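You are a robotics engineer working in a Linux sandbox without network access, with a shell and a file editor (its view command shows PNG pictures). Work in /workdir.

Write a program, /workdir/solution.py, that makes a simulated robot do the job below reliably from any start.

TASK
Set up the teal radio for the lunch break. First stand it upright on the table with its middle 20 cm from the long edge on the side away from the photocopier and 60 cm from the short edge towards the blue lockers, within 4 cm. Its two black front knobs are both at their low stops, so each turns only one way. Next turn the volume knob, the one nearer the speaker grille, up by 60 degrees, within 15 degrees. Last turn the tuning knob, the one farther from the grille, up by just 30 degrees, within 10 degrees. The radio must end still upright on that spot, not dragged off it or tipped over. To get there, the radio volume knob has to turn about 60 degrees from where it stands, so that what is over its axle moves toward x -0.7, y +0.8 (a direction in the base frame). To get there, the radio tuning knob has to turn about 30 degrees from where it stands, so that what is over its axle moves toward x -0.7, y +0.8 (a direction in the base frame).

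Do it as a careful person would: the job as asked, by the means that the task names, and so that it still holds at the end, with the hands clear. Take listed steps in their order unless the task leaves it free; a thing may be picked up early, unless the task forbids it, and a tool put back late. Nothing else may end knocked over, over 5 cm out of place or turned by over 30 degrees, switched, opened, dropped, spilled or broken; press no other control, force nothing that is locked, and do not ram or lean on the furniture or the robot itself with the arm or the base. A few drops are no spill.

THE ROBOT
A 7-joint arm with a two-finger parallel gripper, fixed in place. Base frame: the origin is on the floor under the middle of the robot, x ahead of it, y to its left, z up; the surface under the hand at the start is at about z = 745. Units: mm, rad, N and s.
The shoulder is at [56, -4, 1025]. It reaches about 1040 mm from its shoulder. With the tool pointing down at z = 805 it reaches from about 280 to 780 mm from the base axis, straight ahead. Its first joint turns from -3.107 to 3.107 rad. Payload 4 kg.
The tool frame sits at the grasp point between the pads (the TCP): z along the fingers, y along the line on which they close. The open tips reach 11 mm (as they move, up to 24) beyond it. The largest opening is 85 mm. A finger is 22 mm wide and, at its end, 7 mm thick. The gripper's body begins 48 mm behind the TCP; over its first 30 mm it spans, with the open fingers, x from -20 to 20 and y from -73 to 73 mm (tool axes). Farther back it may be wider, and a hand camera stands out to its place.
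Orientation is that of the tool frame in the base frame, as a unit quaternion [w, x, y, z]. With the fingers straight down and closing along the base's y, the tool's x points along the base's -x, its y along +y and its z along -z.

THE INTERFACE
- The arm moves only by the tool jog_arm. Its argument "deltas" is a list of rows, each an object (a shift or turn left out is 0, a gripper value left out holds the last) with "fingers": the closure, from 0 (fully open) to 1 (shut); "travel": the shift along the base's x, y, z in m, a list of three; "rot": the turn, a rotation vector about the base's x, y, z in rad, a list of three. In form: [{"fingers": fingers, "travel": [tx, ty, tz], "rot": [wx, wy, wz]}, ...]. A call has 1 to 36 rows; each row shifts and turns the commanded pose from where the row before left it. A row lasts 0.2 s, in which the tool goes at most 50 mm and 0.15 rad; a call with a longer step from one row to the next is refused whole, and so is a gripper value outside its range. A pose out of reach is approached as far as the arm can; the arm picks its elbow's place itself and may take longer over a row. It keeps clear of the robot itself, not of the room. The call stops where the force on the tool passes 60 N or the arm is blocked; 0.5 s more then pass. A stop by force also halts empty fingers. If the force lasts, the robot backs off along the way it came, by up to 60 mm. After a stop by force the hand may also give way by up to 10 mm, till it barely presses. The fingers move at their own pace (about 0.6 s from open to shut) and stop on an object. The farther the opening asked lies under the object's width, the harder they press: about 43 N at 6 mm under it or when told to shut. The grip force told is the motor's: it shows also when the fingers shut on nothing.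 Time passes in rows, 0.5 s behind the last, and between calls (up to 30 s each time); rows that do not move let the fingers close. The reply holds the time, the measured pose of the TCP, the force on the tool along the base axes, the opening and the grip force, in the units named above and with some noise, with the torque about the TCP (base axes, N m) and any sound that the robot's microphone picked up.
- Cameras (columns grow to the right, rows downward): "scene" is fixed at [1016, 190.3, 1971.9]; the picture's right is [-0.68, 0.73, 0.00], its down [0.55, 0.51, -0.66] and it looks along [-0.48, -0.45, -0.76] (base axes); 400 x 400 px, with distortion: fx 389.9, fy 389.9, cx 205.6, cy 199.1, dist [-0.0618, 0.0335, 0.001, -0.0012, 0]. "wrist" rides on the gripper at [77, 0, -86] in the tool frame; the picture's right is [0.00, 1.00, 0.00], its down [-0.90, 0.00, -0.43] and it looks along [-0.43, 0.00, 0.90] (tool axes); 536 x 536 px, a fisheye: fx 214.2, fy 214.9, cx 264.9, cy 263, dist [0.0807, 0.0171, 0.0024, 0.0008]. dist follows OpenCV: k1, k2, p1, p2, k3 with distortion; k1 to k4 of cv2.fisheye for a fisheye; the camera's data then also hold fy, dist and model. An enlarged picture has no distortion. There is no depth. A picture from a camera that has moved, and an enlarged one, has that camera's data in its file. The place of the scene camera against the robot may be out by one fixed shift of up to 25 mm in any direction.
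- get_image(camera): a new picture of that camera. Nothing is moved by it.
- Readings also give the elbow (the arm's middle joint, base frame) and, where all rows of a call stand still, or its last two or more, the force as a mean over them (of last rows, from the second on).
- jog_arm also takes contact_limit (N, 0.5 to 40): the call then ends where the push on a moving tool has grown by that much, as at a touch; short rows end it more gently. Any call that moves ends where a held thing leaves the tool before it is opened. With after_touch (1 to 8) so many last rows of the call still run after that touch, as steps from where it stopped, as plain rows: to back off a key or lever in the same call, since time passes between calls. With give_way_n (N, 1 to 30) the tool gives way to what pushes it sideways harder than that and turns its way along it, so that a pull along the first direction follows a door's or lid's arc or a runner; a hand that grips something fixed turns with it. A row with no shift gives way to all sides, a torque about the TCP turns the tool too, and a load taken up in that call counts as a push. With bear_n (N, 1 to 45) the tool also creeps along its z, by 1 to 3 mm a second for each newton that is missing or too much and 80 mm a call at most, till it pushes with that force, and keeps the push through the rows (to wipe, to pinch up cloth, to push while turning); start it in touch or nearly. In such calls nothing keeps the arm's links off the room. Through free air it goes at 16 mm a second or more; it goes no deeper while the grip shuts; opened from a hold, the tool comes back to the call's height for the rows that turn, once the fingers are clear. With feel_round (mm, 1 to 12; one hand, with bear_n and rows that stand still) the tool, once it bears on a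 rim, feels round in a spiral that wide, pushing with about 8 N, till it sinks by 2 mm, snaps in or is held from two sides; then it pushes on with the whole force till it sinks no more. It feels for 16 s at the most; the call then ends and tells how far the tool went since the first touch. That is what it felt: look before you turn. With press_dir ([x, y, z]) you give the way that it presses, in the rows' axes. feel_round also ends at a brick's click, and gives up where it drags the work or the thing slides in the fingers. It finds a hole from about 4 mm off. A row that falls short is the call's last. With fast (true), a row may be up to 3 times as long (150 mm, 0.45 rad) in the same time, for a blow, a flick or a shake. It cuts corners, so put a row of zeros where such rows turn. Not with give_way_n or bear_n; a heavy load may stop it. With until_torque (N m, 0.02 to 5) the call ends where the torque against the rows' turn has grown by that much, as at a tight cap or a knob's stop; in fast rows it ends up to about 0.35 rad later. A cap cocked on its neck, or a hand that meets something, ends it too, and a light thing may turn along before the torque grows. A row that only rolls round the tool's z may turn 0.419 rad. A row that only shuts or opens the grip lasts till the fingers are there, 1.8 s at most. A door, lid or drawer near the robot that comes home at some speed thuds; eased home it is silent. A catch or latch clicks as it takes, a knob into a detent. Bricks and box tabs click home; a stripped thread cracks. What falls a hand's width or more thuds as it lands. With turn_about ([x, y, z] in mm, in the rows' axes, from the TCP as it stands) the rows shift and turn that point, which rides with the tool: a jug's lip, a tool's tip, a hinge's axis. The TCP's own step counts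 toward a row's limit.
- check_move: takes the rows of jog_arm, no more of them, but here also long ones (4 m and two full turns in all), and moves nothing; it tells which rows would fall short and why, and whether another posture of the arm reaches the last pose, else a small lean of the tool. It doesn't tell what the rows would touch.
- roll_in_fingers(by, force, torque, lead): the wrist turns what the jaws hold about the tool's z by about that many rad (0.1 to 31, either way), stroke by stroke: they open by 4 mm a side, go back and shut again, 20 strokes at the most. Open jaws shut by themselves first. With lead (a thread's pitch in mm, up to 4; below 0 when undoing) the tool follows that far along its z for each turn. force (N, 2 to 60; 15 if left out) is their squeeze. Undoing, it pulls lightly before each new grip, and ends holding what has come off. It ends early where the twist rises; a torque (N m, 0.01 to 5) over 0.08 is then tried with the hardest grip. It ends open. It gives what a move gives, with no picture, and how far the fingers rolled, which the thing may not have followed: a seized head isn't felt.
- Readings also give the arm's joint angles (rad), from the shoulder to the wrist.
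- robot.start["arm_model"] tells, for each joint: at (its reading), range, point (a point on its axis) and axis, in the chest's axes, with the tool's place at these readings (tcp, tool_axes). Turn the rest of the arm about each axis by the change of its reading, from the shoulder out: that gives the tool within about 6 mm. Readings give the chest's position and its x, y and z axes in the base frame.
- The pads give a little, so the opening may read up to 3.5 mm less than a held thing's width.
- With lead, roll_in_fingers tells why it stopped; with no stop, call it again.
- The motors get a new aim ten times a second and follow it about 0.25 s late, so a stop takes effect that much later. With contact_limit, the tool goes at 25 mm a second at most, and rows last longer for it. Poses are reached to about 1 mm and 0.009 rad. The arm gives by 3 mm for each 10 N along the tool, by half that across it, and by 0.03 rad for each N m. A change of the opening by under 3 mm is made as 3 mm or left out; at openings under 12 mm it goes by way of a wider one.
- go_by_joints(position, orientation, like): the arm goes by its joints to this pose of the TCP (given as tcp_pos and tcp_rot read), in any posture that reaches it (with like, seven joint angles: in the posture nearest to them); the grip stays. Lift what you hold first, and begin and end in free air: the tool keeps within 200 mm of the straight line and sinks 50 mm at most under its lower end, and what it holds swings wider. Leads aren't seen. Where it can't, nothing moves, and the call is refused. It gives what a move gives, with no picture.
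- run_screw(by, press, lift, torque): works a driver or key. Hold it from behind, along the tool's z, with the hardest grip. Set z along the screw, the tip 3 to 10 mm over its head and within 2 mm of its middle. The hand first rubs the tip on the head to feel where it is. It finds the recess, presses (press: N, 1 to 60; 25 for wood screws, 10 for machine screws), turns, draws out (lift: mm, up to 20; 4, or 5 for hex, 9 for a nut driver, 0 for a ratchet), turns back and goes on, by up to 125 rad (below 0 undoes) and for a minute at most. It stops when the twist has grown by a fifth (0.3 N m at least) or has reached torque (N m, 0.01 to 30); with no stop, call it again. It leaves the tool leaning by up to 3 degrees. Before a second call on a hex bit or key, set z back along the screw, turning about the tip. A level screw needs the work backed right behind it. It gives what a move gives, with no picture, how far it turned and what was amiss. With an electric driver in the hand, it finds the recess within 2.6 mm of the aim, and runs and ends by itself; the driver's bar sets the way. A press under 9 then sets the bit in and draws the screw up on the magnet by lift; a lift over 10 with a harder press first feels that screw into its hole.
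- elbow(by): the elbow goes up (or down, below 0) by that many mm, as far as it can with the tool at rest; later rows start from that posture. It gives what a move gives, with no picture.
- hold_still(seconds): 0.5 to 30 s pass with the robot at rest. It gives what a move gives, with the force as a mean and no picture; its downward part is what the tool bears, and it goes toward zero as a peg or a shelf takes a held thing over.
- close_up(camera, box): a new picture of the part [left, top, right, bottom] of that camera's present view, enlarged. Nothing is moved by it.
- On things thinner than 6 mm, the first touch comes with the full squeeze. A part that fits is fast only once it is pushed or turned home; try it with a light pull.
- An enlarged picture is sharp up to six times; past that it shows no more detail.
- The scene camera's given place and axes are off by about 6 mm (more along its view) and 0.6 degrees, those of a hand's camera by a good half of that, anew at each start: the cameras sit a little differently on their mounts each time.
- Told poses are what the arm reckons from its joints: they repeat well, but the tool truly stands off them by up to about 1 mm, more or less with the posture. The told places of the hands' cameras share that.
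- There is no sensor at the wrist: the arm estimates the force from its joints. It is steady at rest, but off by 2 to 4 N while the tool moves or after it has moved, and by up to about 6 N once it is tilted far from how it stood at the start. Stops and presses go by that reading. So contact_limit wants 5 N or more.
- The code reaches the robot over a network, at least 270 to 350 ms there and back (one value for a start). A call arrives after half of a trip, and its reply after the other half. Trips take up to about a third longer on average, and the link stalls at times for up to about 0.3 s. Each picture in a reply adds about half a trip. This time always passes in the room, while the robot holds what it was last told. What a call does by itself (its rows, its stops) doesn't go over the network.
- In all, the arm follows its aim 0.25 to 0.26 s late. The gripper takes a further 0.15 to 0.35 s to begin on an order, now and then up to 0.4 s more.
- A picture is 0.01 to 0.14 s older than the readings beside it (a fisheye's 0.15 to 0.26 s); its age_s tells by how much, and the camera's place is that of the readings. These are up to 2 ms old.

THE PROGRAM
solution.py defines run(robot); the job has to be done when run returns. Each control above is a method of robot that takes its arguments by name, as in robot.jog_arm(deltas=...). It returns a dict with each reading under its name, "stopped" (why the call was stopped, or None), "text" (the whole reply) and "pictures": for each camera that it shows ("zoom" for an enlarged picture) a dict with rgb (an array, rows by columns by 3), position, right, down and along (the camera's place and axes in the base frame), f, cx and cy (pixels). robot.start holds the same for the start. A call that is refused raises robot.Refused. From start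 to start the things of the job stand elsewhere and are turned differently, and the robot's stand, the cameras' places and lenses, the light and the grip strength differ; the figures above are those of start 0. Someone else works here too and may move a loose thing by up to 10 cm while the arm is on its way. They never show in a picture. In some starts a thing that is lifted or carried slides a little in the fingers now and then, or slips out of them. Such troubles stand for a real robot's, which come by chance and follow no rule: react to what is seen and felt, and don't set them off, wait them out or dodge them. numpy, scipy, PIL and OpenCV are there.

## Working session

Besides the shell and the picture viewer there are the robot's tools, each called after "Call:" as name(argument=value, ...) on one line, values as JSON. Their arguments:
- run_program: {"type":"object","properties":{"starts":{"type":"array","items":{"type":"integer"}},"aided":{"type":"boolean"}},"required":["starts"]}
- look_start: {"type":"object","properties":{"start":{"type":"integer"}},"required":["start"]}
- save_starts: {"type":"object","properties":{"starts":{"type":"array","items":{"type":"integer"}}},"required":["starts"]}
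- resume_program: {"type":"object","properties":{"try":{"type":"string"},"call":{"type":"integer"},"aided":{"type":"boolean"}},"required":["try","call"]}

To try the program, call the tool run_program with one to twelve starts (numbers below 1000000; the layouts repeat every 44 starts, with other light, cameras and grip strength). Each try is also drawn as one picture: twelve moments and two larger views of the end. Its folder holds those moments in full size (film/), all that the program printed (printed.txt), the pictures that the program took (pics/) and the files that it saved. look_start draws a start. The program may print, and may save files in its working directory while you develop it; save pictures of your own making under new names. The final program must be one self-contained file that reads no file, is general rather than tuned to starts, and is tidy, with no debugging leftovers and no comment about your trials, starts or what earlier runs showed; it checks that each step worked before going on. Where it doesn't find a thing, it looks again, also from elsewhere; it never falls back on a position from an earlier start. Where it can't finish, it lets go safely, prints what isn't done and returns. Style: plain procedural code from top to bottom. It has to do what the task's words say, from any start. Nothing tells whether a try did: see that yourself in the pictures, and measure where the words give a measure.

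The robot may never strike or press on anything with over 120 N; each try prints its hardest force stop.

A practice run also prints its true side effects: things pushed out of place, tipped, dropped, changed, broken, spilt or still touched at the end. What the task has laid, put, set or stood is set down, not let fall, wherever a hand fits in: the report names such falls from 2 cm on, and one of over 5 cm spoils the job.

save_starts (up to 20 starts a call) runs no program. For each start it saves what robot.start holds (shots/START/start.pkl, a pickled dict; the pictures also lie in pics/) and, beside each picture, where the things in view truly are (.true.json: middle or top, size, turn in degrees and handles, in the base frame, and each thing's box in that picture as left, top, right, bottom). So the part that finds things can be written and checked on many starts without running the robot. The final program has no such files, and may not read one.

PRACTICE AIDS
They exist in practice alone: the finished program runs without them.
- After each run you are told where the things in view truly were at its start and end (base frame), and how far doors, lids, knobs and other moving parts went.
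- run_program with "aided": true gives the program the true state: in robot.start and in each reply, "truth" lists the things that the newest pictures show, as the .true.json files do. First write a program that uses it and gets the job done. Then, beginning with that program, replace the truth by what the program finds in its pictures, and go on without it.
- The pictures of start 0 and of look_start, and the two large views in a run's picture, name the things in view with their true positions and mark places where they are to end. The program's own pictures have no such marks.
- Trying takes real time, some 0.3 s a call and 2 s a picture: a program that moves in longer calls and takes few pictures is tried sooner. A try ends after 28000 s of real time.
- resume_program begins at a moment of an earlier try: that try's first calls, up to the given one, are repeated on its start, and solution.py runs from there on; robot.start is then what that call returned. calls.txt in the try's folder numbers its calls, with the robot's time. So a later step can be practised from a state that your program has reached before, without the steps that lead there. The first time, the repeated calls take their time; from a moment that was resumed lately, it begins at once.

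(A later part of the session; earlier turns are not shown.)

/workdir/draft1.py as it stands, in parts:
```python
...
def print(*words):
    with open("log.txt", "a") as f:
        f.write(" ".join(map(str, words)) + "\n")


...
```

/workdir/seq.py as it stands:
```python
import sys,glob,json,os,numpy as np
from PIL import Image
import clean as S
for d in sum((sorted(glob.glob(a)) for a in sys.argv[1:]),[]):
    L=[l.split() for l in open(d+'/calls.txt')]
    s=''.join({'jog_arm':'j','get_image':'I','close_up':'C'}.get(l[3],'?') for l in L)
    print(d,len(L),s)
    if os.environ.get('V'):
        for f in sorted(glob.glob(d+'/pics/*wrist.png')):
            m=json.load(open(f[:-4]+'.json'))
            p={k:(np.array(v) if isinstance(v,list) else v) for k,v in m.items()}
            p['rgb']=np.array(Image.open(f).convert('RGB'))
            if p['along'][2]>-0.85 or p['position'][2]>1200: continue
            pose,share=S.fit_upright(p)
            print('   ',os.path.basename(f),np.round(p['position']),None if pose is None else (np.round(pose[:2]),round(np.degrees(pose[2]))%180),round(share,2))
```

Call:
run_program(starts=[5001,5012,5023,5034,5046,5057,5068,5079,5091,5102,5113,5124])

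```text
start 5001: the program ran to its end; ended at 95 s after 60 calls; force stops 0; side effects: none; picture: runs/035_start5001/film.png
truly, at the start (base frame, mm): radio middle [279.0, -339.0, 841.0], turned -146.0 degrees; lunch table top [150.0, -650.0, 745.0], turned -90.0 degrees; radio volume knob middle [207.0, -325.0, 801.0], turned to 0.0 degrees (shut 0.0, open 270.0); radio tuning knob middle [168.0, -351.0, 801.0], turned to 0.0 degrees (shut 0.0, open 270.0); empty lime can middle [550.0, -370.0, 806.0], turned -90.0 degrees
truly, at the end (base frame, mm): radio middle [151.0, -455.0, 841.0], turned -91.0 degrees; lunch table top [150.0, -650.0, 745.0], turned -90.0 degrees; radio volume knob middle [98.0, -506.0, 801.0], turned to 60.8 degrees (shut 0.0, open 270.0); radio tuning knob middle [98.0, -553.0, 801.0], turned to 30.3 degrees (shut 0.0, open 270.0); pepper mill middle [230.0, -680.0, 835.0], turned -90.0 degrees; salt shaker middle [150.0, -670.0, 789.0], turned -90.0 degrees; sugar pourer middle [50.0, -690.0, 812.0], turned -90.0 degrees
truly, parts that move: radio volume knob turns from 0 (shut) to 270 (open) degrees: 0 at the start, 0 to 60.8 on the way, 60.8 at the end; radio tuning knob turns from 0 (shut) to 270 (open) degrees: 0 at the start, 0 to 30.3 on the way, 30.3 at the end; label maker y key slides from 0 (shut) to 2 (open) mm: -0 at the start, -0 to -0 on the way, -0 at the end; label maker t key slides from 0 (shut) to 2 (open) mm: -0 at the start, -0 to -0 on the way, -0 at the end; label maker u key slides from 0 (shut) to 2 (open) mm: -0 at the start, -0 to -0 on the way, -0 at the end; label maker r key slides from 0 (shut) to 2 (open) mm: -0 at the start, -0 to -0 on the way, -0 at the end; label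 maker i key slides from 0 (shut) to 2 (open) mm: -0 at the start, -0 to -0 on the way, -0 at the end; label maker e key slides from 0 (shut) to 2 (open) mm: -0 at the start, -0 to -0 on the way, -0 at the end
The radio stands on its spot, with both knobs turned up.

start 5012: the program ran to its end; ended at 95 s after 61 calls; force stops 0; side effects: none; picture: runs/035_start5012/film.png
truly, at the start (base frame, mm): radio middle [290.0, -282.0, 841.0], turned -29.0 degrees; lunch table top [100.0, -600.0, 745.0], turned -90.0 degrees; radio volume knob middle [310.0, -352.0, 801.0], turned to 0.0 degrees (shut 0.0, open 270.0); radio tuning knob middle [351.0, -375.0, 801.0], turned to 0.0 degrees (shut 0.0, open 270.0); pepper mill middle [180.0, -630.0, 835.0], turned -90.0 degrees; salt shaker middle [100.0, -620.0, 789.0], turned -90.0 degrees; sugar pourer middle [0.0, -640.0, 812.0], turned -90.0 degrees
truly, at the end (base frame, mm): radio middle [98.0, -403.0, 841.0], turned -91.0 degrees; lunch table top [100.0, -600.0, 745.0], turned -90.0 degrees; radio volume knob middle [46.0, -454.0, 801.0], turned to 60.8 degrees (shut 0.0, open 270.0); radio tuning knob middle [45.0, -501.0, 801.0], turned to 31.4 degrees (shut 0.0, open 270.0); pepper mill middle [180.0, -630.0, 835.0], turned -90.0 degrees; salt shaker middle [100.0, -620.0, 789.0], turned -90.0 degrees; sugar pourer middle [0.0, -640.0, 812.0], turned -90.0 degrees
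truly, parts that move: radio volume knob turns from 0 (shut) to 270 (open) degrees: 0 at the start, 0 to 60.8 on the way, 60.8 at the end; radio tuning knob turns from 0 (shut) to 270 (open) degrees: 0 at the start, 0 to 31.4 on the way, 31.4 at the end; label maker g key slides from 0 (shut) to 2 (open) mm: -0 at the start, -0 to -0 on the way, -0 at the end; label maker h key slides from 0 (shut) to 2 (open) mm: -0 at the start, -0 to -0 on the way, -0 at the end; label maker j key slides from 0 (shut) to 2 (open) mm: -0 at the start, -0 to -0 on the way, -0 at the end; label maker k key slides from 0 (shut) to 2 (open) mm: -0 at the start, -0 to -0 on the way, -0 at the end; label maker l key slides from 0 (shut) to 2 (open) mm: -0 at the start, -0 to -0 on the way, -0 at the end; label maker v key slides from 0 (shut) to 2 (open) mm: -0 at the start, -0 to -0 on the way, -0 at the end
The radio stands on its spot, with both knobs turned up.

start 5023: the program ran to its end; ended at 100 s after 60 calls; force stops 0; side effects: none; picture: runs/035_start5023/film.png
truly, at the start (base frame, mm): radio middle [242.0, -476.0, 841.0], turned 178.0 degrees; lunch table top [200.0, -650.0, 745.0], turned -90.0 degrees; radio volume knob middle [192.0, -423.0, 801.0], turned to 0.0 degrees (shut 0.0, open 270.0); radio tuning knob middle [146.0, -421.0, 801.0], turned to 0.0 degrees (shut 0.0, open 270.0); sugar pourer middle [100.0, -690.0, 812.0], turned -90.0 degrees; salt shaker middle [200.0, -670.0, 789.0], turned -90.0 degrees; pepper mill middle [280.0, -680.0, 835.0], turned -90.0 degrees; empty cherry can middle [-220.0, -350.0, 806.0], turned -40.0 degrees; label maker w key middle [-248.0, -445.0, 774.0], slid to -0.0 (shut 0.0, open 2.0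); label maker q key middle [-248.0, -425.0, 774.0], slid to -0.0 (shut 0.0, open 2.0); label maker e key middle [-248.0, -465.0, 774.0], slid to -0.0 (shut 0.0, open 2.0); label maker r key middle [-248.0, -485.0, 774.0], slid to -0.0 (shut 0.0, open 2.0); label maker t key middle [-248.0, -505.0, 774.0], slid to -0.0 (shut 0.0, open 2.0); label maker y key middle [-248.0, -525.0, 774.0], slid to -0.0 (shut 0.0, open 2.0); label maker middle [-263.0, -515.0, 776.0], turned -90.0 degrees; label maker u key middle [-248.0, -545.0, 774.0], slid to -0.0 (shut 0.0, open 2.0)
truly, at the end (base frame, mm): radio middle [195.0, -452.0, 841.0], turned -91.0 degrees; lunch table top [200.0, -650.0, 745.0], turned -90.0 degrees; radio volume knob middle [142.0, -503.0, 801.0], turned to 60.6 degrees (shut 0.0, open 270.0); radio tuning knob middle [142.0, -550.0, 801.0], turned to 29.9 degrees (shut 0.0, open 270.0); pepper mill middle [280.0, -680.0, 835.0], turned -90.0 degrees; salt shaker middle [200.0, -670.0, 789.0], turned -90.0 degrees; sugar pourer middle [100.0, -690.0, 812.0], turned -90.0 degrees
truly, parts that move: radio volume knob turns from 0 (shut) to 270 (open) degrees: 0 at the start, 0 to 60.6 on the way, 60.6 at the end; radio tuning knob turns from 0 (shut) to 270 (open) degrees: 0 at the start, 0 to 30 on the way, 29.9 at the end; label maker w key slides from 0 (shut) to 2 (open) mm: -0 at the start, -0 to -0 on the way, -0 at the end; label maker q key slides from 0 (shut) to 2 (open) mm: -0 at the start, -0 to -0 on the way, -0 at the end; label maker e key slides from 0 (shut) to 2 (open) mm: -0 at the start, -0 to -0 on the way, -0 at the end; label maker r key slides from 0 (shut) to 2 (open) mm: -0 at the start, -0 to -0 on the way, -0 at the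 end; label maker t key slides from 0 (shut) to 2 (open) mm: -0 at the start, -0 to -0 on the way, -0 at the end; label maker y key slides from 0 (shut) to 2 (open) mm: -0 at the start, -0 to -0 on the way, -0 at the end
The radio stands on its spot, with both knobs turned up.

start 5034: the program ran to its end; ended at 121 s after 74 calls; force stops 0; side effects: none; picture: runs/035_start5034/film.png
truly, at the start (base frame, mm): radio middle [304.0, -629.0, 841.0], turned -97.0 degrees; lunch table top [100.0, -650.0, 745.0], turned -90.0 degrees; radio volume knob middle [246.0, -673.0, 801.0], turned to 0.0 degrees (shut 0.0, open 270.0); radio tuning knob middle [240.0, -720.0, 801.0], turned to 0.0 degrees (shut 0.0, open 270.0); empty lime can middle [500.0, -370.0, 806.0], turned -90.0 degrees; paper cup middle [570.0, -550.0, 790.0], turned -90.0 degrees
truly, at the end (base frame, mm): radio middle [99.0, -451.0, 841.0], turned -90.0 degrees; lunch table top [100.0, -650.0, 745.0], turned -90.0 degrees; radio volume knob middle [47.0, -503.0, 801.0], turned to 60.1 degrees (shut 0.0, open 270.0); radio tuning knob middle [47.0, -550.0, 801.0], turned to 30.3 degrees (shut 0.0, open 270.0); pepper mill middle [180.0, -680.0, 835.0], turned -90.0 degrees; salt shaker middle [100.0, -670.0, 789.0], turned -90.0 degrees; sugar pourer middle [0.0, -690.0, 812.0], turned -90.0 degrees
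truly, parts that move: radio volume knob turns from 0 (shut) to 270 (open) degrees: 0 at the start, 0 to 60.2 on the way, 60.1 at the end; radio tuning knob turns from 0 (shut) to 270 (open) degrees: 0 at the start, 0 to 30.3 on the way, 30.3 at the end; label maker h key slides from 0 (shut) to 2 (open) mm: -0 at the start, -0 to -0 on the way, -0 at the end; label maker j key slides from 0 (shut) to 2 (open) mm: -0 at the start, -0 to -0 on the way, -0 at the end; label maker k key slides from 0 (shut) to 2 (open) mm: -0 at the start, -0 to -0 on the way, -0 at the end; label maker l key slides from 0 (shut) to 2 (open) mm: -0 at the start, -0 to -0 on the way, -0 at the end; label maker v key slides from 0 (shut) to 2 (open) mm: -0 at the start, -0 to -0 on the way, -0 at the end; label maker c key slides from 0 (shut) to 2 (open) mm: -0 at the start, -0 to -0 on the way, -0 at the end
The radio stands on its spot, with both knobs turned up.

start 5046: the program ran to its end; ended at 91 s after 60 calls; force stops 0; side effects: none; picture: runs/035_start5046/film.png
truly, at the start (base frame, mm): radio middle [373.0, -520.0, 841.0], turned -24.0 degrees; lunch table top [150.0, -650.0, 745.0], turned -90.0 degrees; radio volume knob middle [399.0, -588.0, 801.0], turned to 0.0 degrees (shut 0.0, open 270.0); radio tuning knob middle [442.0, -608.0, 801.0], turned to 0.0 degrees (shut 0.0, open 270.0); sugar pourer middle [50.0, -690.0, 812.0], turned -90.0 degrees; empty cherry can middle [-270.0, -350.0, 806.0], turned -40.0 degrees; salt shaker middle [150.0, -670.0, 789.0], turned -90.0 degrees; pepper mill middle [230.0, -680.0, 835.0], turned -90.0 degrees
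truly, at the end (base frame, mm): radio middle [145.0, -451.0, 841.0], turned -91.0 degrees; lunch table top [150.0, -650.0, 745.0], turned -90.0 degrees; radio volume knob middle [92.0, -502.0, 801.0], turned to 60.3 degrees (shut 0.0, open 270.0); radio tuning knob middle [92.0, -549.0, 801.0], turned to 29.7 degrees (shut 0.0, open 270.0); pepper mill middle [230.0, -680.0, 835.0], turned -90.0 degrees; salt shaker middle [150.0, -670.0, 789.0], turned -90.0 degrees; sugar pourer middle [50.0, -690.0, 812.0], turned -90.0 degrees
truly, parts that move: radio volume knob turns from 0 (shut) to 270 (open) degrees: 0 at the start, 0 to 60.3 on the way, 60.3 at the end; radio tuning knob turns from 0 (shut) to 270 (open) degrees: 0 at the start, 0 to 29.7 on the way, 29.7 at the end; label maker g key slides from 0 (shut) to 2 (open) mm: -0 at the start, -0 to -0 on the way, -0 at the end; label maker h key slides from 0 (shut) to 2 (open) mm: -0 at the start, -0 to -0 on the way, -0 at the end; label maker f key slides from 0 (shut) to 2 (open) mm: -0 at the start, -0 to -0 on the way, -0 at the end; label maker j key slides from 0 (shut) to 2 (open) mm: -0 at the start, -0 to -0 on the way, -0 at the end; label maker k key slides from 0 (shut) to 2 (open) mm: -0 at the start, -0 to -0 on the way, -0 at the end; label maker l key slides from 0 (shut) to 2 (open) mm: -0 at the start, -0 to -0 on the way, -0 at the end
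The radio stands on its spot, with both knobs turned up.

start 5057: the program ran to its end; ended at 114 s after 65 calls; force stops 0; side effects: none; picture: runs/035_start5057/film.png
truly, at the start (base frame, mm): radio middle [369.0, -577.0, 841.0], turned 98.0 degrees; radio volume knob middle [413.0, -518.0, 801.0], turned to 0.0 degrees (shut 0.0, open 270.0); radio tuning knob middle [406.0, -472.0, 801.0], turned to 0.0 degrees (shut 0.0, open 270.0); empty lime can middle [550.0, -320.0, 806.0], turned -90.0 degrees; paper cup middle [620.0, -500.0, 790.0], turned -90.0 degrees
truly, at the end (base frame, mm): radio middle [157.0, -401.0, 841.0], turned -91.0 degrees; lunch table top [150.0, -600.0, 745.0], turned -90.0 degrees; radio volume knob middle [105.0, -452.0, 801.0], turned to 60.9 degrees (shut 0.0, open 270.0); radio tuning knob middle [104.0, -499.0, 801.0], turned to 30.5 degrees (shut 0.0, open 270.0); pepper mill middle [230.0, -630.0, 835.0], turned -90.0 degrees; salt shaker middle [150.0, -620.0, 789.0], turned -90.0 degrees; sugar pourer middle [50.0, -640.0, 812.0], turned -90.0 degrees
truly, parts that move: radio volume knob turns from 0 (shut) to 270 (open) degrees: 0 at the start, 0 to 60.9 on the way, 60.9 at the end; radio tuning knob turns from 0 (shut) to 270 (open) degrees: 0 at the start, 0 to 30.5 on the way, 30.5 at the end; label maker h key slides from 0 (shut) to 2 (open) mm: -0 at the start, -0 to -0 on the way, -0 at the end; label maker j key slides from 0 (shut) to 2 (open) mm: -0 at the start, -0 to -0 on the way, -0 at the end; label maker k key slides from 0 (shut) to 2 (open) mm: -0 at the start, -0 to -0 on the way, -0 at the end; label maker l key slides from 0 (shut) to 2 (open) mm: -0 at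 the start, -0 to -0 on the way, -0 at the end; label maker v key slides from 0 (shut) to 2 (open) mm: -0 at the start, -0 to -0 on the way, -0 at the end; label maker b key slides from 0 (shut) to 2 (open) mm: -0 at the start, -0 to -0 on the way, -0 at the end
The radio stands on its spot, with both knobs turned up.

start 5068: the program ran to its end; ended at 96 s after 60 calls; force stops 0; side effects: none; picture: runs/035_start5068/film.png
truly, at the start (base frame, mm): radio middle [206.0, -400.0, 841.0], turned 13.0 degrees; lunch table top [150.0, -700.0, 745.0], turned -90.0 degrees; radio volume knob middle [268.0, -439.0, 801.0], turned to 0.0 degrees (shut 0.0, open 270.0); radio tuning knob middle [314.0, -429.0, 801.0], turned to 0.0 degrees (shut 0.0, open 270.0); empty cherry can middle [-270.0, -400.0, 806.0], turned -40.0 degrees; label maker q key middle [-298.0, -475.0, 774.0], slid to -0.0 (shut 0.0, open 2.0); label maker w key middle [-298.0, -495.0, 774.0], slid to -0.0 (shut 0.0, open 2.0); label maker e key middle [-298.0, -515.0, 774.0], slid to -0.0 (shut 0.0, open 2.0); label maker a key middle [-318.0, -485.0, 774.0], slid to -0.0 (shut 0.0, open 2.0); label maker r key middle [-298.0, -535.0, 774.0], slid to -0.0 (shut 0.0, open 2.0); label maker s key middle [-318.0, -505.0, 774.0], slid to -0.0 (shut 0.0, open 2.0); label maker d key middle [-318.0, -525.0, 774.0], slid to -0.0 (shut 0.0, open 2.0); label maker t key middle [-298.0, -555.0, 774.0], slid to -0.0 (shut 0.0, open 2.0); label maker z key middle [-338.0, -505.0, 774.0], slid to -0.0 (shut 0.0, open 2.0); label maker f key middle [-318.0, -545.0, 774.0], slid to -0.0 (shut 0.0, open 2.0); label maker y key middle [-298.0, -575.0, 774.0], slid to -0.0 (shut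 0.0, open 2.0)
truly, at the end (base frame, mm): radio middle [151.0, -502.0, 841.0], turned -90.0 degrees; lunch table top [150.0, -700.0, 745.0], turned -90.0 degrees; radio volume knob middle [100.0, -554.0, 801.0], turned to 59.5 degrees (shut 0.0, open 270.0); radio tuning knob middle [100.0, -600.0, 801.0], turned to 29.8 degrees (shut 0.0, open 270.0); pepper mill middle [230.0, -730.0, 835.0], turned -90.0 degrees; salt shaker middle [150.0, -720.0, 789.0], turned -90.0 degrees; sugar pourer middle [50.0, -740.0, 812.0], turned -90.0 degrees
truly, parts that move: radio volume knob turns from 0 (shut) to 270 (open) degrees: 0 at the start, 0 to 59.5 on the way, 59.5 at the end; radio tuning knob turns from 0 (shut) to 270 (open) degrees: 0 at the start, 0 to 29.8 on the way, 29.8 at the end; label maker q key slides from 0 (shut) to 2 (open) mm: -0 at the start, -0 to -0 on the way, -0 at the end; label maker w key slides from 0 (shut) to 2 (open) mm: -0 at the start, -0 to -0 on the way, -0 at the end; label maker e key slides from 0 (shut) to 2 (open) mm: -0 at the start, -0 to -0 on the way, -0 at the end; label maker a key slides from 0 (shut) to 2 (open) mm: -0 at the start, -0 to -0 on the way, -0 at the end; label maker r key slides from 0 (shut) to 2 (open) mm: -0 at the start, -0 to -0 on the way, -0 at the end; label maker s key slides from 0 (shut) to 2 (open) mm: -0 at the start, -0 to -0 on the way, -0 at the end
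The radio stands on its spot, with both knobs turned up.

start 5079: the program ran to its end; ended at 162 s after 102 calls; force stops 0; side effects: none; picture: runs/035_start5079/film.png
truly, at the start (base frame, mm): radio middle [355.0, -398.0, 841.0], turned -50.0 degrees; lunch table top [150.0, -650.0, 745.0], turned -90.0 degrees; radio volume knob middle [350.0, -471.0, 801.0], turned to 0.0 degrees (shut 0.0, open 270.0); radio tuning knob middle [380.0, -507.0, 801.0], turned to 0.0 degrees (shut 0.0, open 270.0); pepper mill middle [230.0, -680.0, 835.0], turned -90.0 degrees; salt shaker middle [150.0, -670.0, 789.0], turned -90.0 degrees; sugar pourer middle [50.0, -690.0, 812.0], turned -90.0 degrees; empty lime can middle [550.0, -370.0, 806.0], turned -90.0 degrees
truly, at the end (base frame, mm): radio middle [151.0, -453.0, 841.0], turned -90.0 degrees; lunch table top [150.0, -650.0, 745.0], turned -90.0 degrees; radio volume knob middle [99.0, -505.0, 801.0], turned to 59.9 degrees (shut 0.0, open 270.0); radio tuning knob middle [99.0, -552.0, 801.0], turned to 29.6 degrees (shut 0.0, open 270.0); pepper mill middle [230.0, -680.0, 835.0], turned -90.0 degrees; salt shaker middle [150.0, -670.0, 789.0], turned -90.0 degrees; sugar pourer middle [50.0, -690.0, 812.0], turned -90.0 degrees
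truly, parts that move: radio volume knob turns from 0 (shut) to 270 (open) degrees: 0 at the start, 0 to 59.9 on the way, 59.9 at the end; radio tuning knob turns from 0 (shut) to 270 (open) degrees: 0 at the start, 0 to 29.6 on the way, 29.6 at the end; label maker e key slides from 0 (shut) to 2 (open) mm: -0 at the start, -0 to -0 on the way, -0 at the end; label maker w key slides from 0 (shut) to 2 (open) mm: -0 at the start, -0 to -0 on the way, -0 at the end; label maker r key slides from 0 (shut) to 2 (open) mm: -0 at the start, -0 to -0 on the way, -0 at the end; label maker q key slides from 0 (shut) to 2 (open) mm: -0 at the start, -0 to -0 on the way, -0 at the end; label maker t key slides from 0 (shut) to 2 (open) mm: -0 at the start, -0 to -0 on the way, -0 at the end; label maker y key slides from 0 (shut) to 2 (open) mm: -0 at the start, -0 to -0 on the way, -0 at the end
The radio stands on its spot, with both knobs turned up.

start 5091: the program ran to its end; ended at 89 s after 60 calls; force stops 0; side effects: none; picture: runs/035_start5091/film.png
truly, at the start (base frame, mm): radio middle [438.0, -430.0, 841.0], turned -87.0 degrees; lunch table top [150.0, -650.0, 745.0], turned -90.0 degrees; radio volume knob middle [389.0, -485.0, 801.0], turned to 0.0 degrees (shut 0.0, open 270.0); radio tuning knob middle [392.0, -532.0, 801.0], turned to 0.0 degrees (shut 0.0, open 270.0); empty cherry can middle [-270.0, -350.0, 806.0], turned -40.0 degrees; label maker q key middle [-298.0, -425.0, 774.0], slid to -0.0 (shut 0.0, open 2.0); label maker w key middle [-298.0, -445.0, 774.0], slid to -0.0 (shut 0.0, open 2.0); label maker e key middle [-298.0, -465.0, 774.0], slid to -0.0 (shut 0.0, open 2.0); label maker r key middle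 [-298.0, -485.0, 774.0], slid to -0.0 (shut 0.0, open 2.0); label maker a key middle [-318.0, -435.0, 774.0], slid to -0.0 (shut 0.0, open 2.0); sugar pourer middle [50.0, -690.0, 812.0], turned -90.0 degrees; label maker t key middle [-298.0, -505.0, 774.0], slid to -0.0 (shut 0.0, open 2.0); label maker s key middle [-318.0, -455.0, 774.0], slid to -0.0 (shut 0.0, open 2.0); label maker d key middle [-318.0, -475.0, 774.0], slid to -0.0 (shut 0.0, open 2.0); label maker y key middle [-298.0, -525.0, 774.0], slid to -0.0 (shut 0.0, open 2.0); label maker middle [-313.0, -515.0, 776.0], turned -90.0 degrees
truly, at the end (base frame, mm): radio middle [142.0, -455.0, 841.0], turned -90.0 degrees; lunch table top [150.0, -650.0, 745.0], turned -90.0 degrees; radio volume knob middle [91.0, -507.0, 801.0], turned to 58.4 degrees (shut 0.0, open 270.0); radio tuning knob middle [91.0, -554.0, 801.0], turned to 30.2 degrees (shut 0.0, open 270.0); pepper mill middle [230.0, -680.0, 835.0], turned -90.0 degrees; salt shaker middle [150.0, -670.0, 789.0], turned -90.0 degrees; sugar pourer middle [50.0, -690.0, 812.0], turned -90.0 degrees
truly, parts that move: radio volume knob turns from 0 (shut) to 270 (open) degrees: 0 at the start, 0 to 59.6 on the way, 58.4 at the end; radio tuning knob turns from 0 (shut) to 270 (open) degrees: 0 at the start, 0 to 30.2 on the way, 30.2 at the end; label maker q key slides from 0 (shut) to 2 (open) mm: -0 at the start, -0 to -0 on the way, -0 at the end; label maker w key slides from 0 (shut) to 2 (open) mm: -0 at the start, -0 to -0 on the way, -0 at the end; label maker e key slides from 0 (shut) to 2 (open) mm: -0 at the start, -0 to -0 on the way, -0 at the end; label maker r key slides from 0 (shut) to 2 (open) mm: -0 at the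 start, -0 to -0 on the way, -0 at the end; label maker a key slides from 0 (shut) to 2 (open) mm: -0 at the start, -0 to -0 on the way, -0 at the end; label maker t key slides from 0 (shut) to 2 (open) mm: -0 at the start, -0 to -0 on the way, -0 at the end
The radio stands on its spot, with both knobs turned up.

start 5102: the program ran to its end; ended at 117 s after 75 calls; force stops 0; side effects: none; picture: runs/035_start5102/film.png
truly, at the start (base frame, mm): radio middle [396.0, -456.0, 841.0], turned 6.0 degrees; lunch table top [200.0, -650.0, 745.0], turned -90.0 degrees; radio volume knob middle [453.0, -501.0, 801.0], turned to 0.0 degrees (shut 0.0, open 270.0); radio tuning knob middle [500.0, -496.0, 801.0], turned to 0.0 degrees (shut 0.0, open 270.0); pepper mill middle [280.0, -680.0, 835.0], turned -90.0 degrees; salt shaker middle [200.0, -670.0, 789.0], turned -90.0 degrees; sugar pourer middle [100.0, -690.0, 812.0], turned -90.0 degrees; empty lime can middle [600.0, -370.0, 806.0], turned -90.0 degrees
truly, at the end (base frame, mm): radio middle [196.0, -457.0, 841.0], turned -90.0 degrees; lunch table top [200.0, -650.0, 745.0], turned -90.0 degrees; radio volume knob middle [144.0, -508.0, 801.0], turned to 60.0 degrees (shut 0.0, open 270.0); radio tuning knob middle [144.0, -555.0, 801.0], turned to 30.2 degrees (shut 0.0, open 270.0); pepper mill middle [280.0, -680.0, 835.0], turned -90.0 degrees; salt shaker middle [200.0, -670.0, 789.0], turned -90.0 degrees; sugar pourer middle [100.0, -690.0, 812.0], turned -90.0 degrees
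truly, parts that move: radio volume knob turns from 0 (shut) to 270 (open) degrees: 0 at the start, 0 to 60 on the way, 60 at the end; radio tuning knob turns from 0 (shut) to 270 (open) degrees: 0 at the start, 0 to 30.2 on the way, 30.2 at the end; label maker y key slides from 0 (shut) to 2 (open) mm: -0 at the start, -0 to -0 on the way, -0 at the end; label maker t key slides from 0 (shut) to 2 (open) mm: -0 at the start, -0 to -0 on the way, -0 at the end; label maker u key slides from 0 (shut) to 2 (open) mm: -0 at the start, -0 to -0 on the way, -0 at the end; label maker r key slides from 0 (shut) to 2 (open) mm: -0 at the start, -0 to -0 on the way, -0 at the end; label maker i key slides from 0 (shut) to 2 (open) mm: -0 at the start, -0 to -0 on the way, -0 at the end; label maker e key slides from 0 (shut) to 2 (open) mm: -0 at the start, -0 to -0 on the way, -0 at the end
The radio stands on its spot, with both knobs turned up.

start 5113: the program ran to its end; ended at 139 s after 87 calls; force stops 0; side effects: none; picture: runs/035_start5113/film.png
truly, at the start (base frame, mm): radio middle [215.0, -475.0, 841.0], turned 50.0 degrees; lunch table top [150.0, -700.0, 745.0], turned -90.0 degrees; radio volume knob middle [288.0, -468.0, 801.0], turned to 0.0 degrees (shut 0.0, open 270.0); radio tuning knob middle [318.0, -433.0, 801.0], turned to 0.0 degrees (shut 0.0, open 270.0); sugar pourer middle [50.0, -740.0, 812.0], turned -90.0 degrees; salt shaker middle [150.0, -720.0, 789.0], turned -90.0 degrees; pepper mill middle [230.0, -730.0, 835.0], turned -90.0 degrees; empty cherry can middle [-270.0, -400.0, 806.0], turned -40.0 degrees
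truly, at the end (base frame, mm): radio middle [151.0, -505.0, 841.0], turned -90.0 degrees; lunch table top [150.0, -700.0, 745.0], turned -90.0 degrees; radio volume knob middle [100.0, -557.0, 801.0], turned to 60.5 degrees (shut 0.0, open 270.0); radio tuning knob middle [100.0, -604.0, 801.0], turned to 30.3 degrees (shut 0.0, open 270.0); pepper mill middle [230.0, -730.0, 835.0], turned -90.0 degrees; salt shaker middle [150.0, -720.0, 789.0], turned -90.0 degrees; sugar pourer middle [50.0, -740.0, 812.0], turned -90.0 degrees
truly, parts that move: radio volume knob turns from 0 (shut) to 270 (open) degrees: 0 at the start, 0 to 60.5 on the way, 60.5 at the end; radio tuning knob turns from 0 (shut) to 270 (open) degrees: 0 at the start, 0 to 30.3 on the way, 30.3 at the end; label maker h key slides from 0 (shut) to 2 (open) mm: -0 at the start, -0 to -0 on the way, -0 at the end; label maker j key slides from 0 (shut) to 2 (open) mm: -0 at the start, -0 to -0 on the way, -0 at the end; label maker k key slides from 0 (shut) to 2 (open) mm: -0 at the start, -0 to -0 on the way, -0 at the end; label maker l key slides from 0 (shut) to 2 (open) mm: -0 at the start, -0 to -0 on the way, -0 at the end; label maker v key slides from 0 (shut) to 2 (open) mm: -0 at the start, -0 to -0 on the way, -0 at the end; label maker b key slides from 0 (shut) to 2 (open) mm: -0 at the start, -0 to -0 on the way, -0 at the end
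The radio stands on its spot, with both knobs turned up.

start 5124: the program ran to its end; ended at 104 s after 62 calls; force stops 0; side effects: none; picture: runs/035_start5124/film.png
truly, at the start (base frame, mm): radio middle [195.0, -583.0, 841.0], turned 180.0 degrees; radio volume knob middle [143.0, -531.0, 801.0], turned to 0.0 degrees (shut 0.0, open 270.0); radio tuning knob middle [96.0, -531.0, 801.0], turned to 0.0 degrees (shut 0.0, open 270.0); empty cherry can middle [-270.0, -350.0, 806.0], turned -40.0 degrees; label maker w key middle [-298.0, -445.0, 774.0], slid to -0.0 (shut 0.0, open 2.0); label maker e key middle [-298.0, -465.0, 774.0], slid to -0.0 (shut 0.0, open 2.0); label maker q key middle [-298.0, -425.0, 774.0], slid to -0.0 (shut 0.0, open 2.0); label maker r key middle [-298.0, -485.0, 774.0], slid to -0.0 (shut 0.0, open 2.0); label maker t key middle [-298.0, -505.0, 774.0], slid to -0.0 (shut 0.0, open 2.0); label maker y key middle [-298.0, -525.0, 774.0], slid to -0.0 (shut 0.0, open 2.0); label maker middle [-313.0, -515.0, 776.0], turned -90.0 degrees; label maker u key middle [-298.0, -545.0, 774.0], slid to -0.0 (shut 0.0, open 2.0); label maker s key middle [-318.0, -455.0, 774.0], slid to -0.0 (shut 0.0, open 2.0); label maker a key middle [-318.0, -435.0, 774.0], slid to -0.0 (shut 0.0, open 2.0); label maker d key middle [-318.0, -475.0, 774.0], slid to -0.0 (shut 0.0, open 2.0); label maker f key middle [-318.0, -495.0, 774.0], slid to -0.0 (shut 0.0, open 2.0)
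truly, at the end (base frame, mm): radio middle [154.0, -451.0, 841.0], turned -91.0 degrees; lunch table top [150.0, -650.0, 745.0], turned -90.0 degrees; radio volume knob middle [102.0, -502.0, 801.0], turned to 60.1 degrees (shut 0.0, open 270.0); radio tuning knob middle [101.0, -549.0, 801.0], turned to 30.2 degrees (shut 0.0, open 270.0); pepper mill middle [230.0, -680.0, 835.0], turned -90.0 degrees; salt shaker middle [150.0, -670.0, 789.0], turned -90.0 degrees; sugar pourer middle [50.0, -690.0, 812.0], turned -90.0 degrees
truly, parts that move: radio volume knob turns from 0 (shut) to 270 (open) degrees: 0 at the start, 0 to 60.2 on the way, 60.1 at the end; radio tuning knob turns from 0 (shut) to 270 (open) degrees: 0 at the start, 0 to 30.2 on the way, 30.2 at the end; label maker w key slides from 0 (shut) to 2 (open) mm: -0 at the start, -0 to -0 on the way, -0 at the end; label maker e key slides from 0 (shut) to 2 (open) mm: -0 at the start, -0 to -0 on the way, -0 at the end; label maker q key slides from 0 (shut) to 2 (open) mm: -0 at the start, -0 to -0 on the way, -0 at the end; label maker r key slides from 0 (shut) to 2 (open) mm: -0 at the start, -0 to -0 on the way, -0 at the end; label maker t key slides from 0 (shut) to 2 (open) mm: -0 at the start, -0 to -0 on the way, -0 at the end; label maker y key slides from 0 (shut) to 2 (open) mm: -0 at the start, -0 to -0 on the way, -0 at the end
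The radio stands on its spot, with both knobs turned up.
```

```bash
cd /workdir; V=1 python seq.py runs/035_start5034 runs/035_start5079 runs/035_start5102 runs/035_start5113 | grep -v '106[0-9]\.\]' | cut -c1-135; sed -n 13,24p runs/034_start265/calls.txt | tr '\n' ';'
```

```text
runs/035_start5034 74 jIjIjIjIjIjIjjIjjjjjjjIjIjjIjjjjjjjjjIjIjICjICjjjjjjICjICjICjjjjjjICjICjjI
    000_wrist.png [ 354. -242. 1148.] (array([ 312., -542.]), 82) 0.54
    010_wrist.png [ 283. -677. 1130.] (array([ 299., -629.]), 83) 0.95
    012_wrist.png [ 290. -694. 1134.] (array([ 299., -630.]), 82) 1.0
    014_wrist.png [ 294. -701. 1071.] (array([ 300., -630.]), 82) 1.0
    018_wrist.png [ 294. -705. 1028.] (array([ 298., -631.]), 83) 0.94
    029_wrist.png [ 233. -528. 1125.] (array([ 250., -451.]), 84) 0.98
    035_wrist.png [ 248. -527. 1027.] (array([ 249., -452.]), 85) 0.94
    048_wrist.png [  96. -530. 1125.] (array([  94., -452.]), 90) 0.94
    051_wrist.png [   4. -514. 1125.] (array([ 101., -457.]), 90) 0.81
    093_wrist.png [  99. -529. 1126.] (array([  94., -453.]), 90) 0.93
runs/035_start5079 102 jIjIjIjIjIjjIjjjjjjjIjIjIjjIjjjjjjIjIj?jjjjjjj?jIjIjIjjIjjjjjjjjjIjIjICjICjjjjjjICjICjICjjjjjjICjICjjI
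    000_wrist.png [ 136. -409. 1131.] (array([ 355., -398.]), 131) 0.79
    010_wrist.png [ 397. -457. 1126.] (array([ 352., -400.]), 131) 0.98
    016_wrist.png [ 403. -459. 1028.] (array([ 353., -401.]), 131) 0.9
    026_wrist.png [ 218. -532. 1125.] (array([ 246., -451.]), 107) 0.8
    028_wrist.png [ 269. -525. 1125.] (array([ 244., -451.]), 108) 1.0
    034_wrist.png [ 269. -526. 1027.] (array([ 244., -451.]), 108) 0.89
    043_wrist.png [ 147. -532. 1126.] (array([   3., -470.]), 80) 0.44
    046_wrist.png [ -36. -541. 1124.] (array([ -34., -502.]), 70) 0.19
    062_wrist.png [  70. -557. 1125.] (array([  49., -474.]), 84) 1.0
    065_wrist.png [  39. -551. 1126.] (array([  49., -473.]), 84) 1.0
    071_wrist.png [  40. -552. 1027.] (array([  49., -474.]), 84) 0.89
    083_wrist.png [ 147. -532. 1125.] (array([ 148., -454.]), 90) 1.0
    086_wrist.png [  54. -517. 1124.] (array([ 147., -455.]), 91) 0.78
    126_wrist.png [ 150. -531. 1126.] (array([ 148., -455.]), 91) 1.0
runs/035_start5102 75 jjIjIjIjIjIjjIjjjjjjjIjIjIjjIjjjjjjjjjIjIjICjICjjjjjjICjICjICjjjjjjICjICjjI
    012_wrist.png [ 472. -449. 1126.] (array([ 392., -457.]), 7) 0.89
    018_wrist.png [ 472. -450. 1027.] (array([ 394., -459.]), 8) 0.9
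    028_wrist.png [ 317. -516. 1125.] (array([ 297., -449.]), 134) 0.87
    030_wrist.png [ 350. -509. 1126.] (array([ 297., -449.]), 133) 0.85
    036_wrist.png [ 349. -510. 1027.] (array([ 296., -451.]), 134) 0.89
    049_wrist.png [ 196. -533. 1125.] (array([ 197., -453.]), 90) 0.89
    052_wrist.png [ 100. -519. 1126.] (array([ 195., -455.]), 90) 0.73
    093_wrist.png [ 197. -534. 1124.] (array([ 196., -455.]), 90) 0.88
runs/035_start5113 87 jIjIjIjIjIjjIjjjjjjjIjIjIjjIjjjjjjIjIjjIjjjjjjjjjjIjIjICjICjjjjjjICjICjICjjjjjjICjICjjI
    000_wrist.png [ -23. -457. 1150.] (array([ 212., -474.]), 49) 0.69
    010_wrist.png [ 263. -415. 1126.] (array([ 215., -476.]), 50) 0.96
    016_wrist.png [ 263. -417. 1027.] (array([ 213., -477.]), 49) 0.72
    026_wrist.png [ 260. -519. 1125.] (array([ 190., -496.]), 179) 0.78
    028_wrist.png [ 266. -496. 1125.] (array([ 190., -495.]), 0) 0.98
    035_wrist.png [ 266. -495. 1026.] (array([ 188., -495.]), 179) 0.78
    043_wrist.png [ 266. -496. 1125.] (array([ 192., -490.]), 179) 0.95
    049_wrist.png [ 268. -491. 1027.] (array([ 190., -490.]), 179) 0.78
    064_wrist.png [ 147. -581. 1125.] (array([ 150., -505.]), 90) 0.91
    067_wrist.png [  56. -568. 1124.] (array([ 150., -507.]), 91) 0.77
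    109_wrist.png [ 150. -582. 1124.] (array([ 149., -506.]), 90) 0.98
13 23.1 s jog_arm;14 23.5 s get_image;15 25.5 s jog_arm;16 27.2 s jog_arm;17 28.7 s jog_arm;18 30.6 s jog_arm;19 31.6 s jog_arm;20 31.9 s get_image;21 33.7 s jog_arm;22 34.1 s get_image;23 36.1 s jog_arm;24 38.5 s jog_arm;
```

View /workdir/runs/035_start5079/film.png

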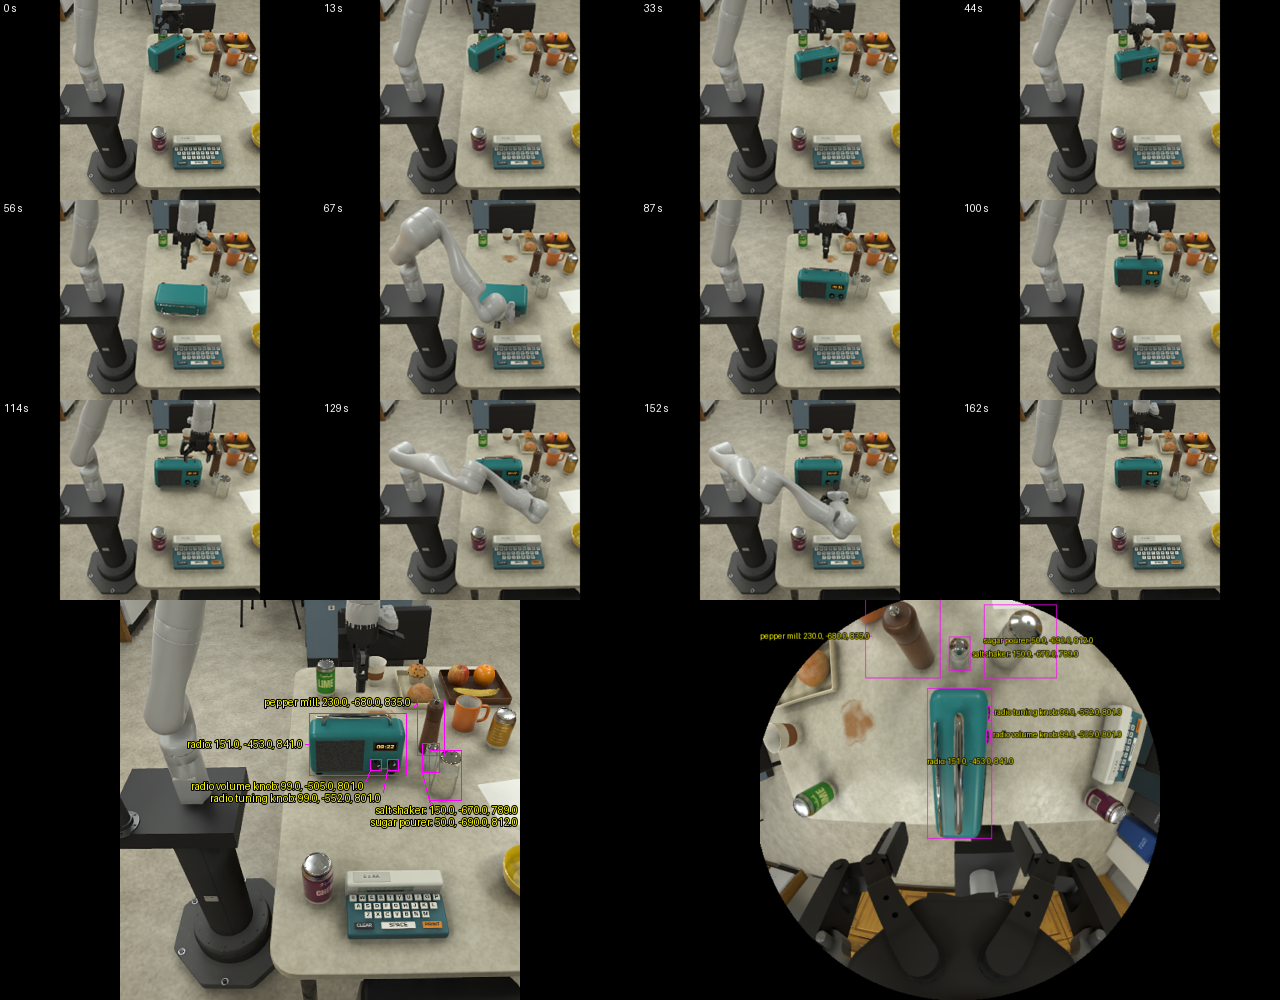

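```bash
cd /workdir; cmp clean.py solution.py && echo same; python - <<'EOF'
import ast,re,collections
src=open('solution.py').read(); t=ast.parse(src)
loads=collections.Counter(n.id for n in ast.walk(t) if isinstance(n,ast.Name) and isinstance(n.ctx,ast.Load))
top=[n.name for n in t.body if isinstance(n,ast.FunctionDef)]+[x.id for n in t.body if isinstance(n,ast.Assign) for x in ast.walk(n.targets[0]) if isinstance(x,ast.Name)]
print('unused top-level:',[n for n in top if not loads[n]])
for f in [n for n in t.body if isinstance(n,ast.FunctionDef)]:
    used={n.id for n in ast.walk(f) if isinstance(n,ast.Name) and isinstance(n.ctx,ast.Load)}
    st={n.id for n in ast.walk(f) if isinstance(n,ast.Name) and isinstance(n.ctx,ast.Store)}|{a.arg for a in f.args.args}
    if st-used-{'_'}: print(f.name,st-used)
print(re.findall(r'.*(?:open\(|truth|pickle|print\().*',src)); print(len(src.splitlines()),'lines')
EOF
```

```text
same
unused top-level: ['run']
['                print("The radio stands on its spot, with both knobs turned up.")', '        print("Stopped:", trouble)', '    print("Not done:", ", ".join(undone) or "the last look at the radio")']
731 lines
```

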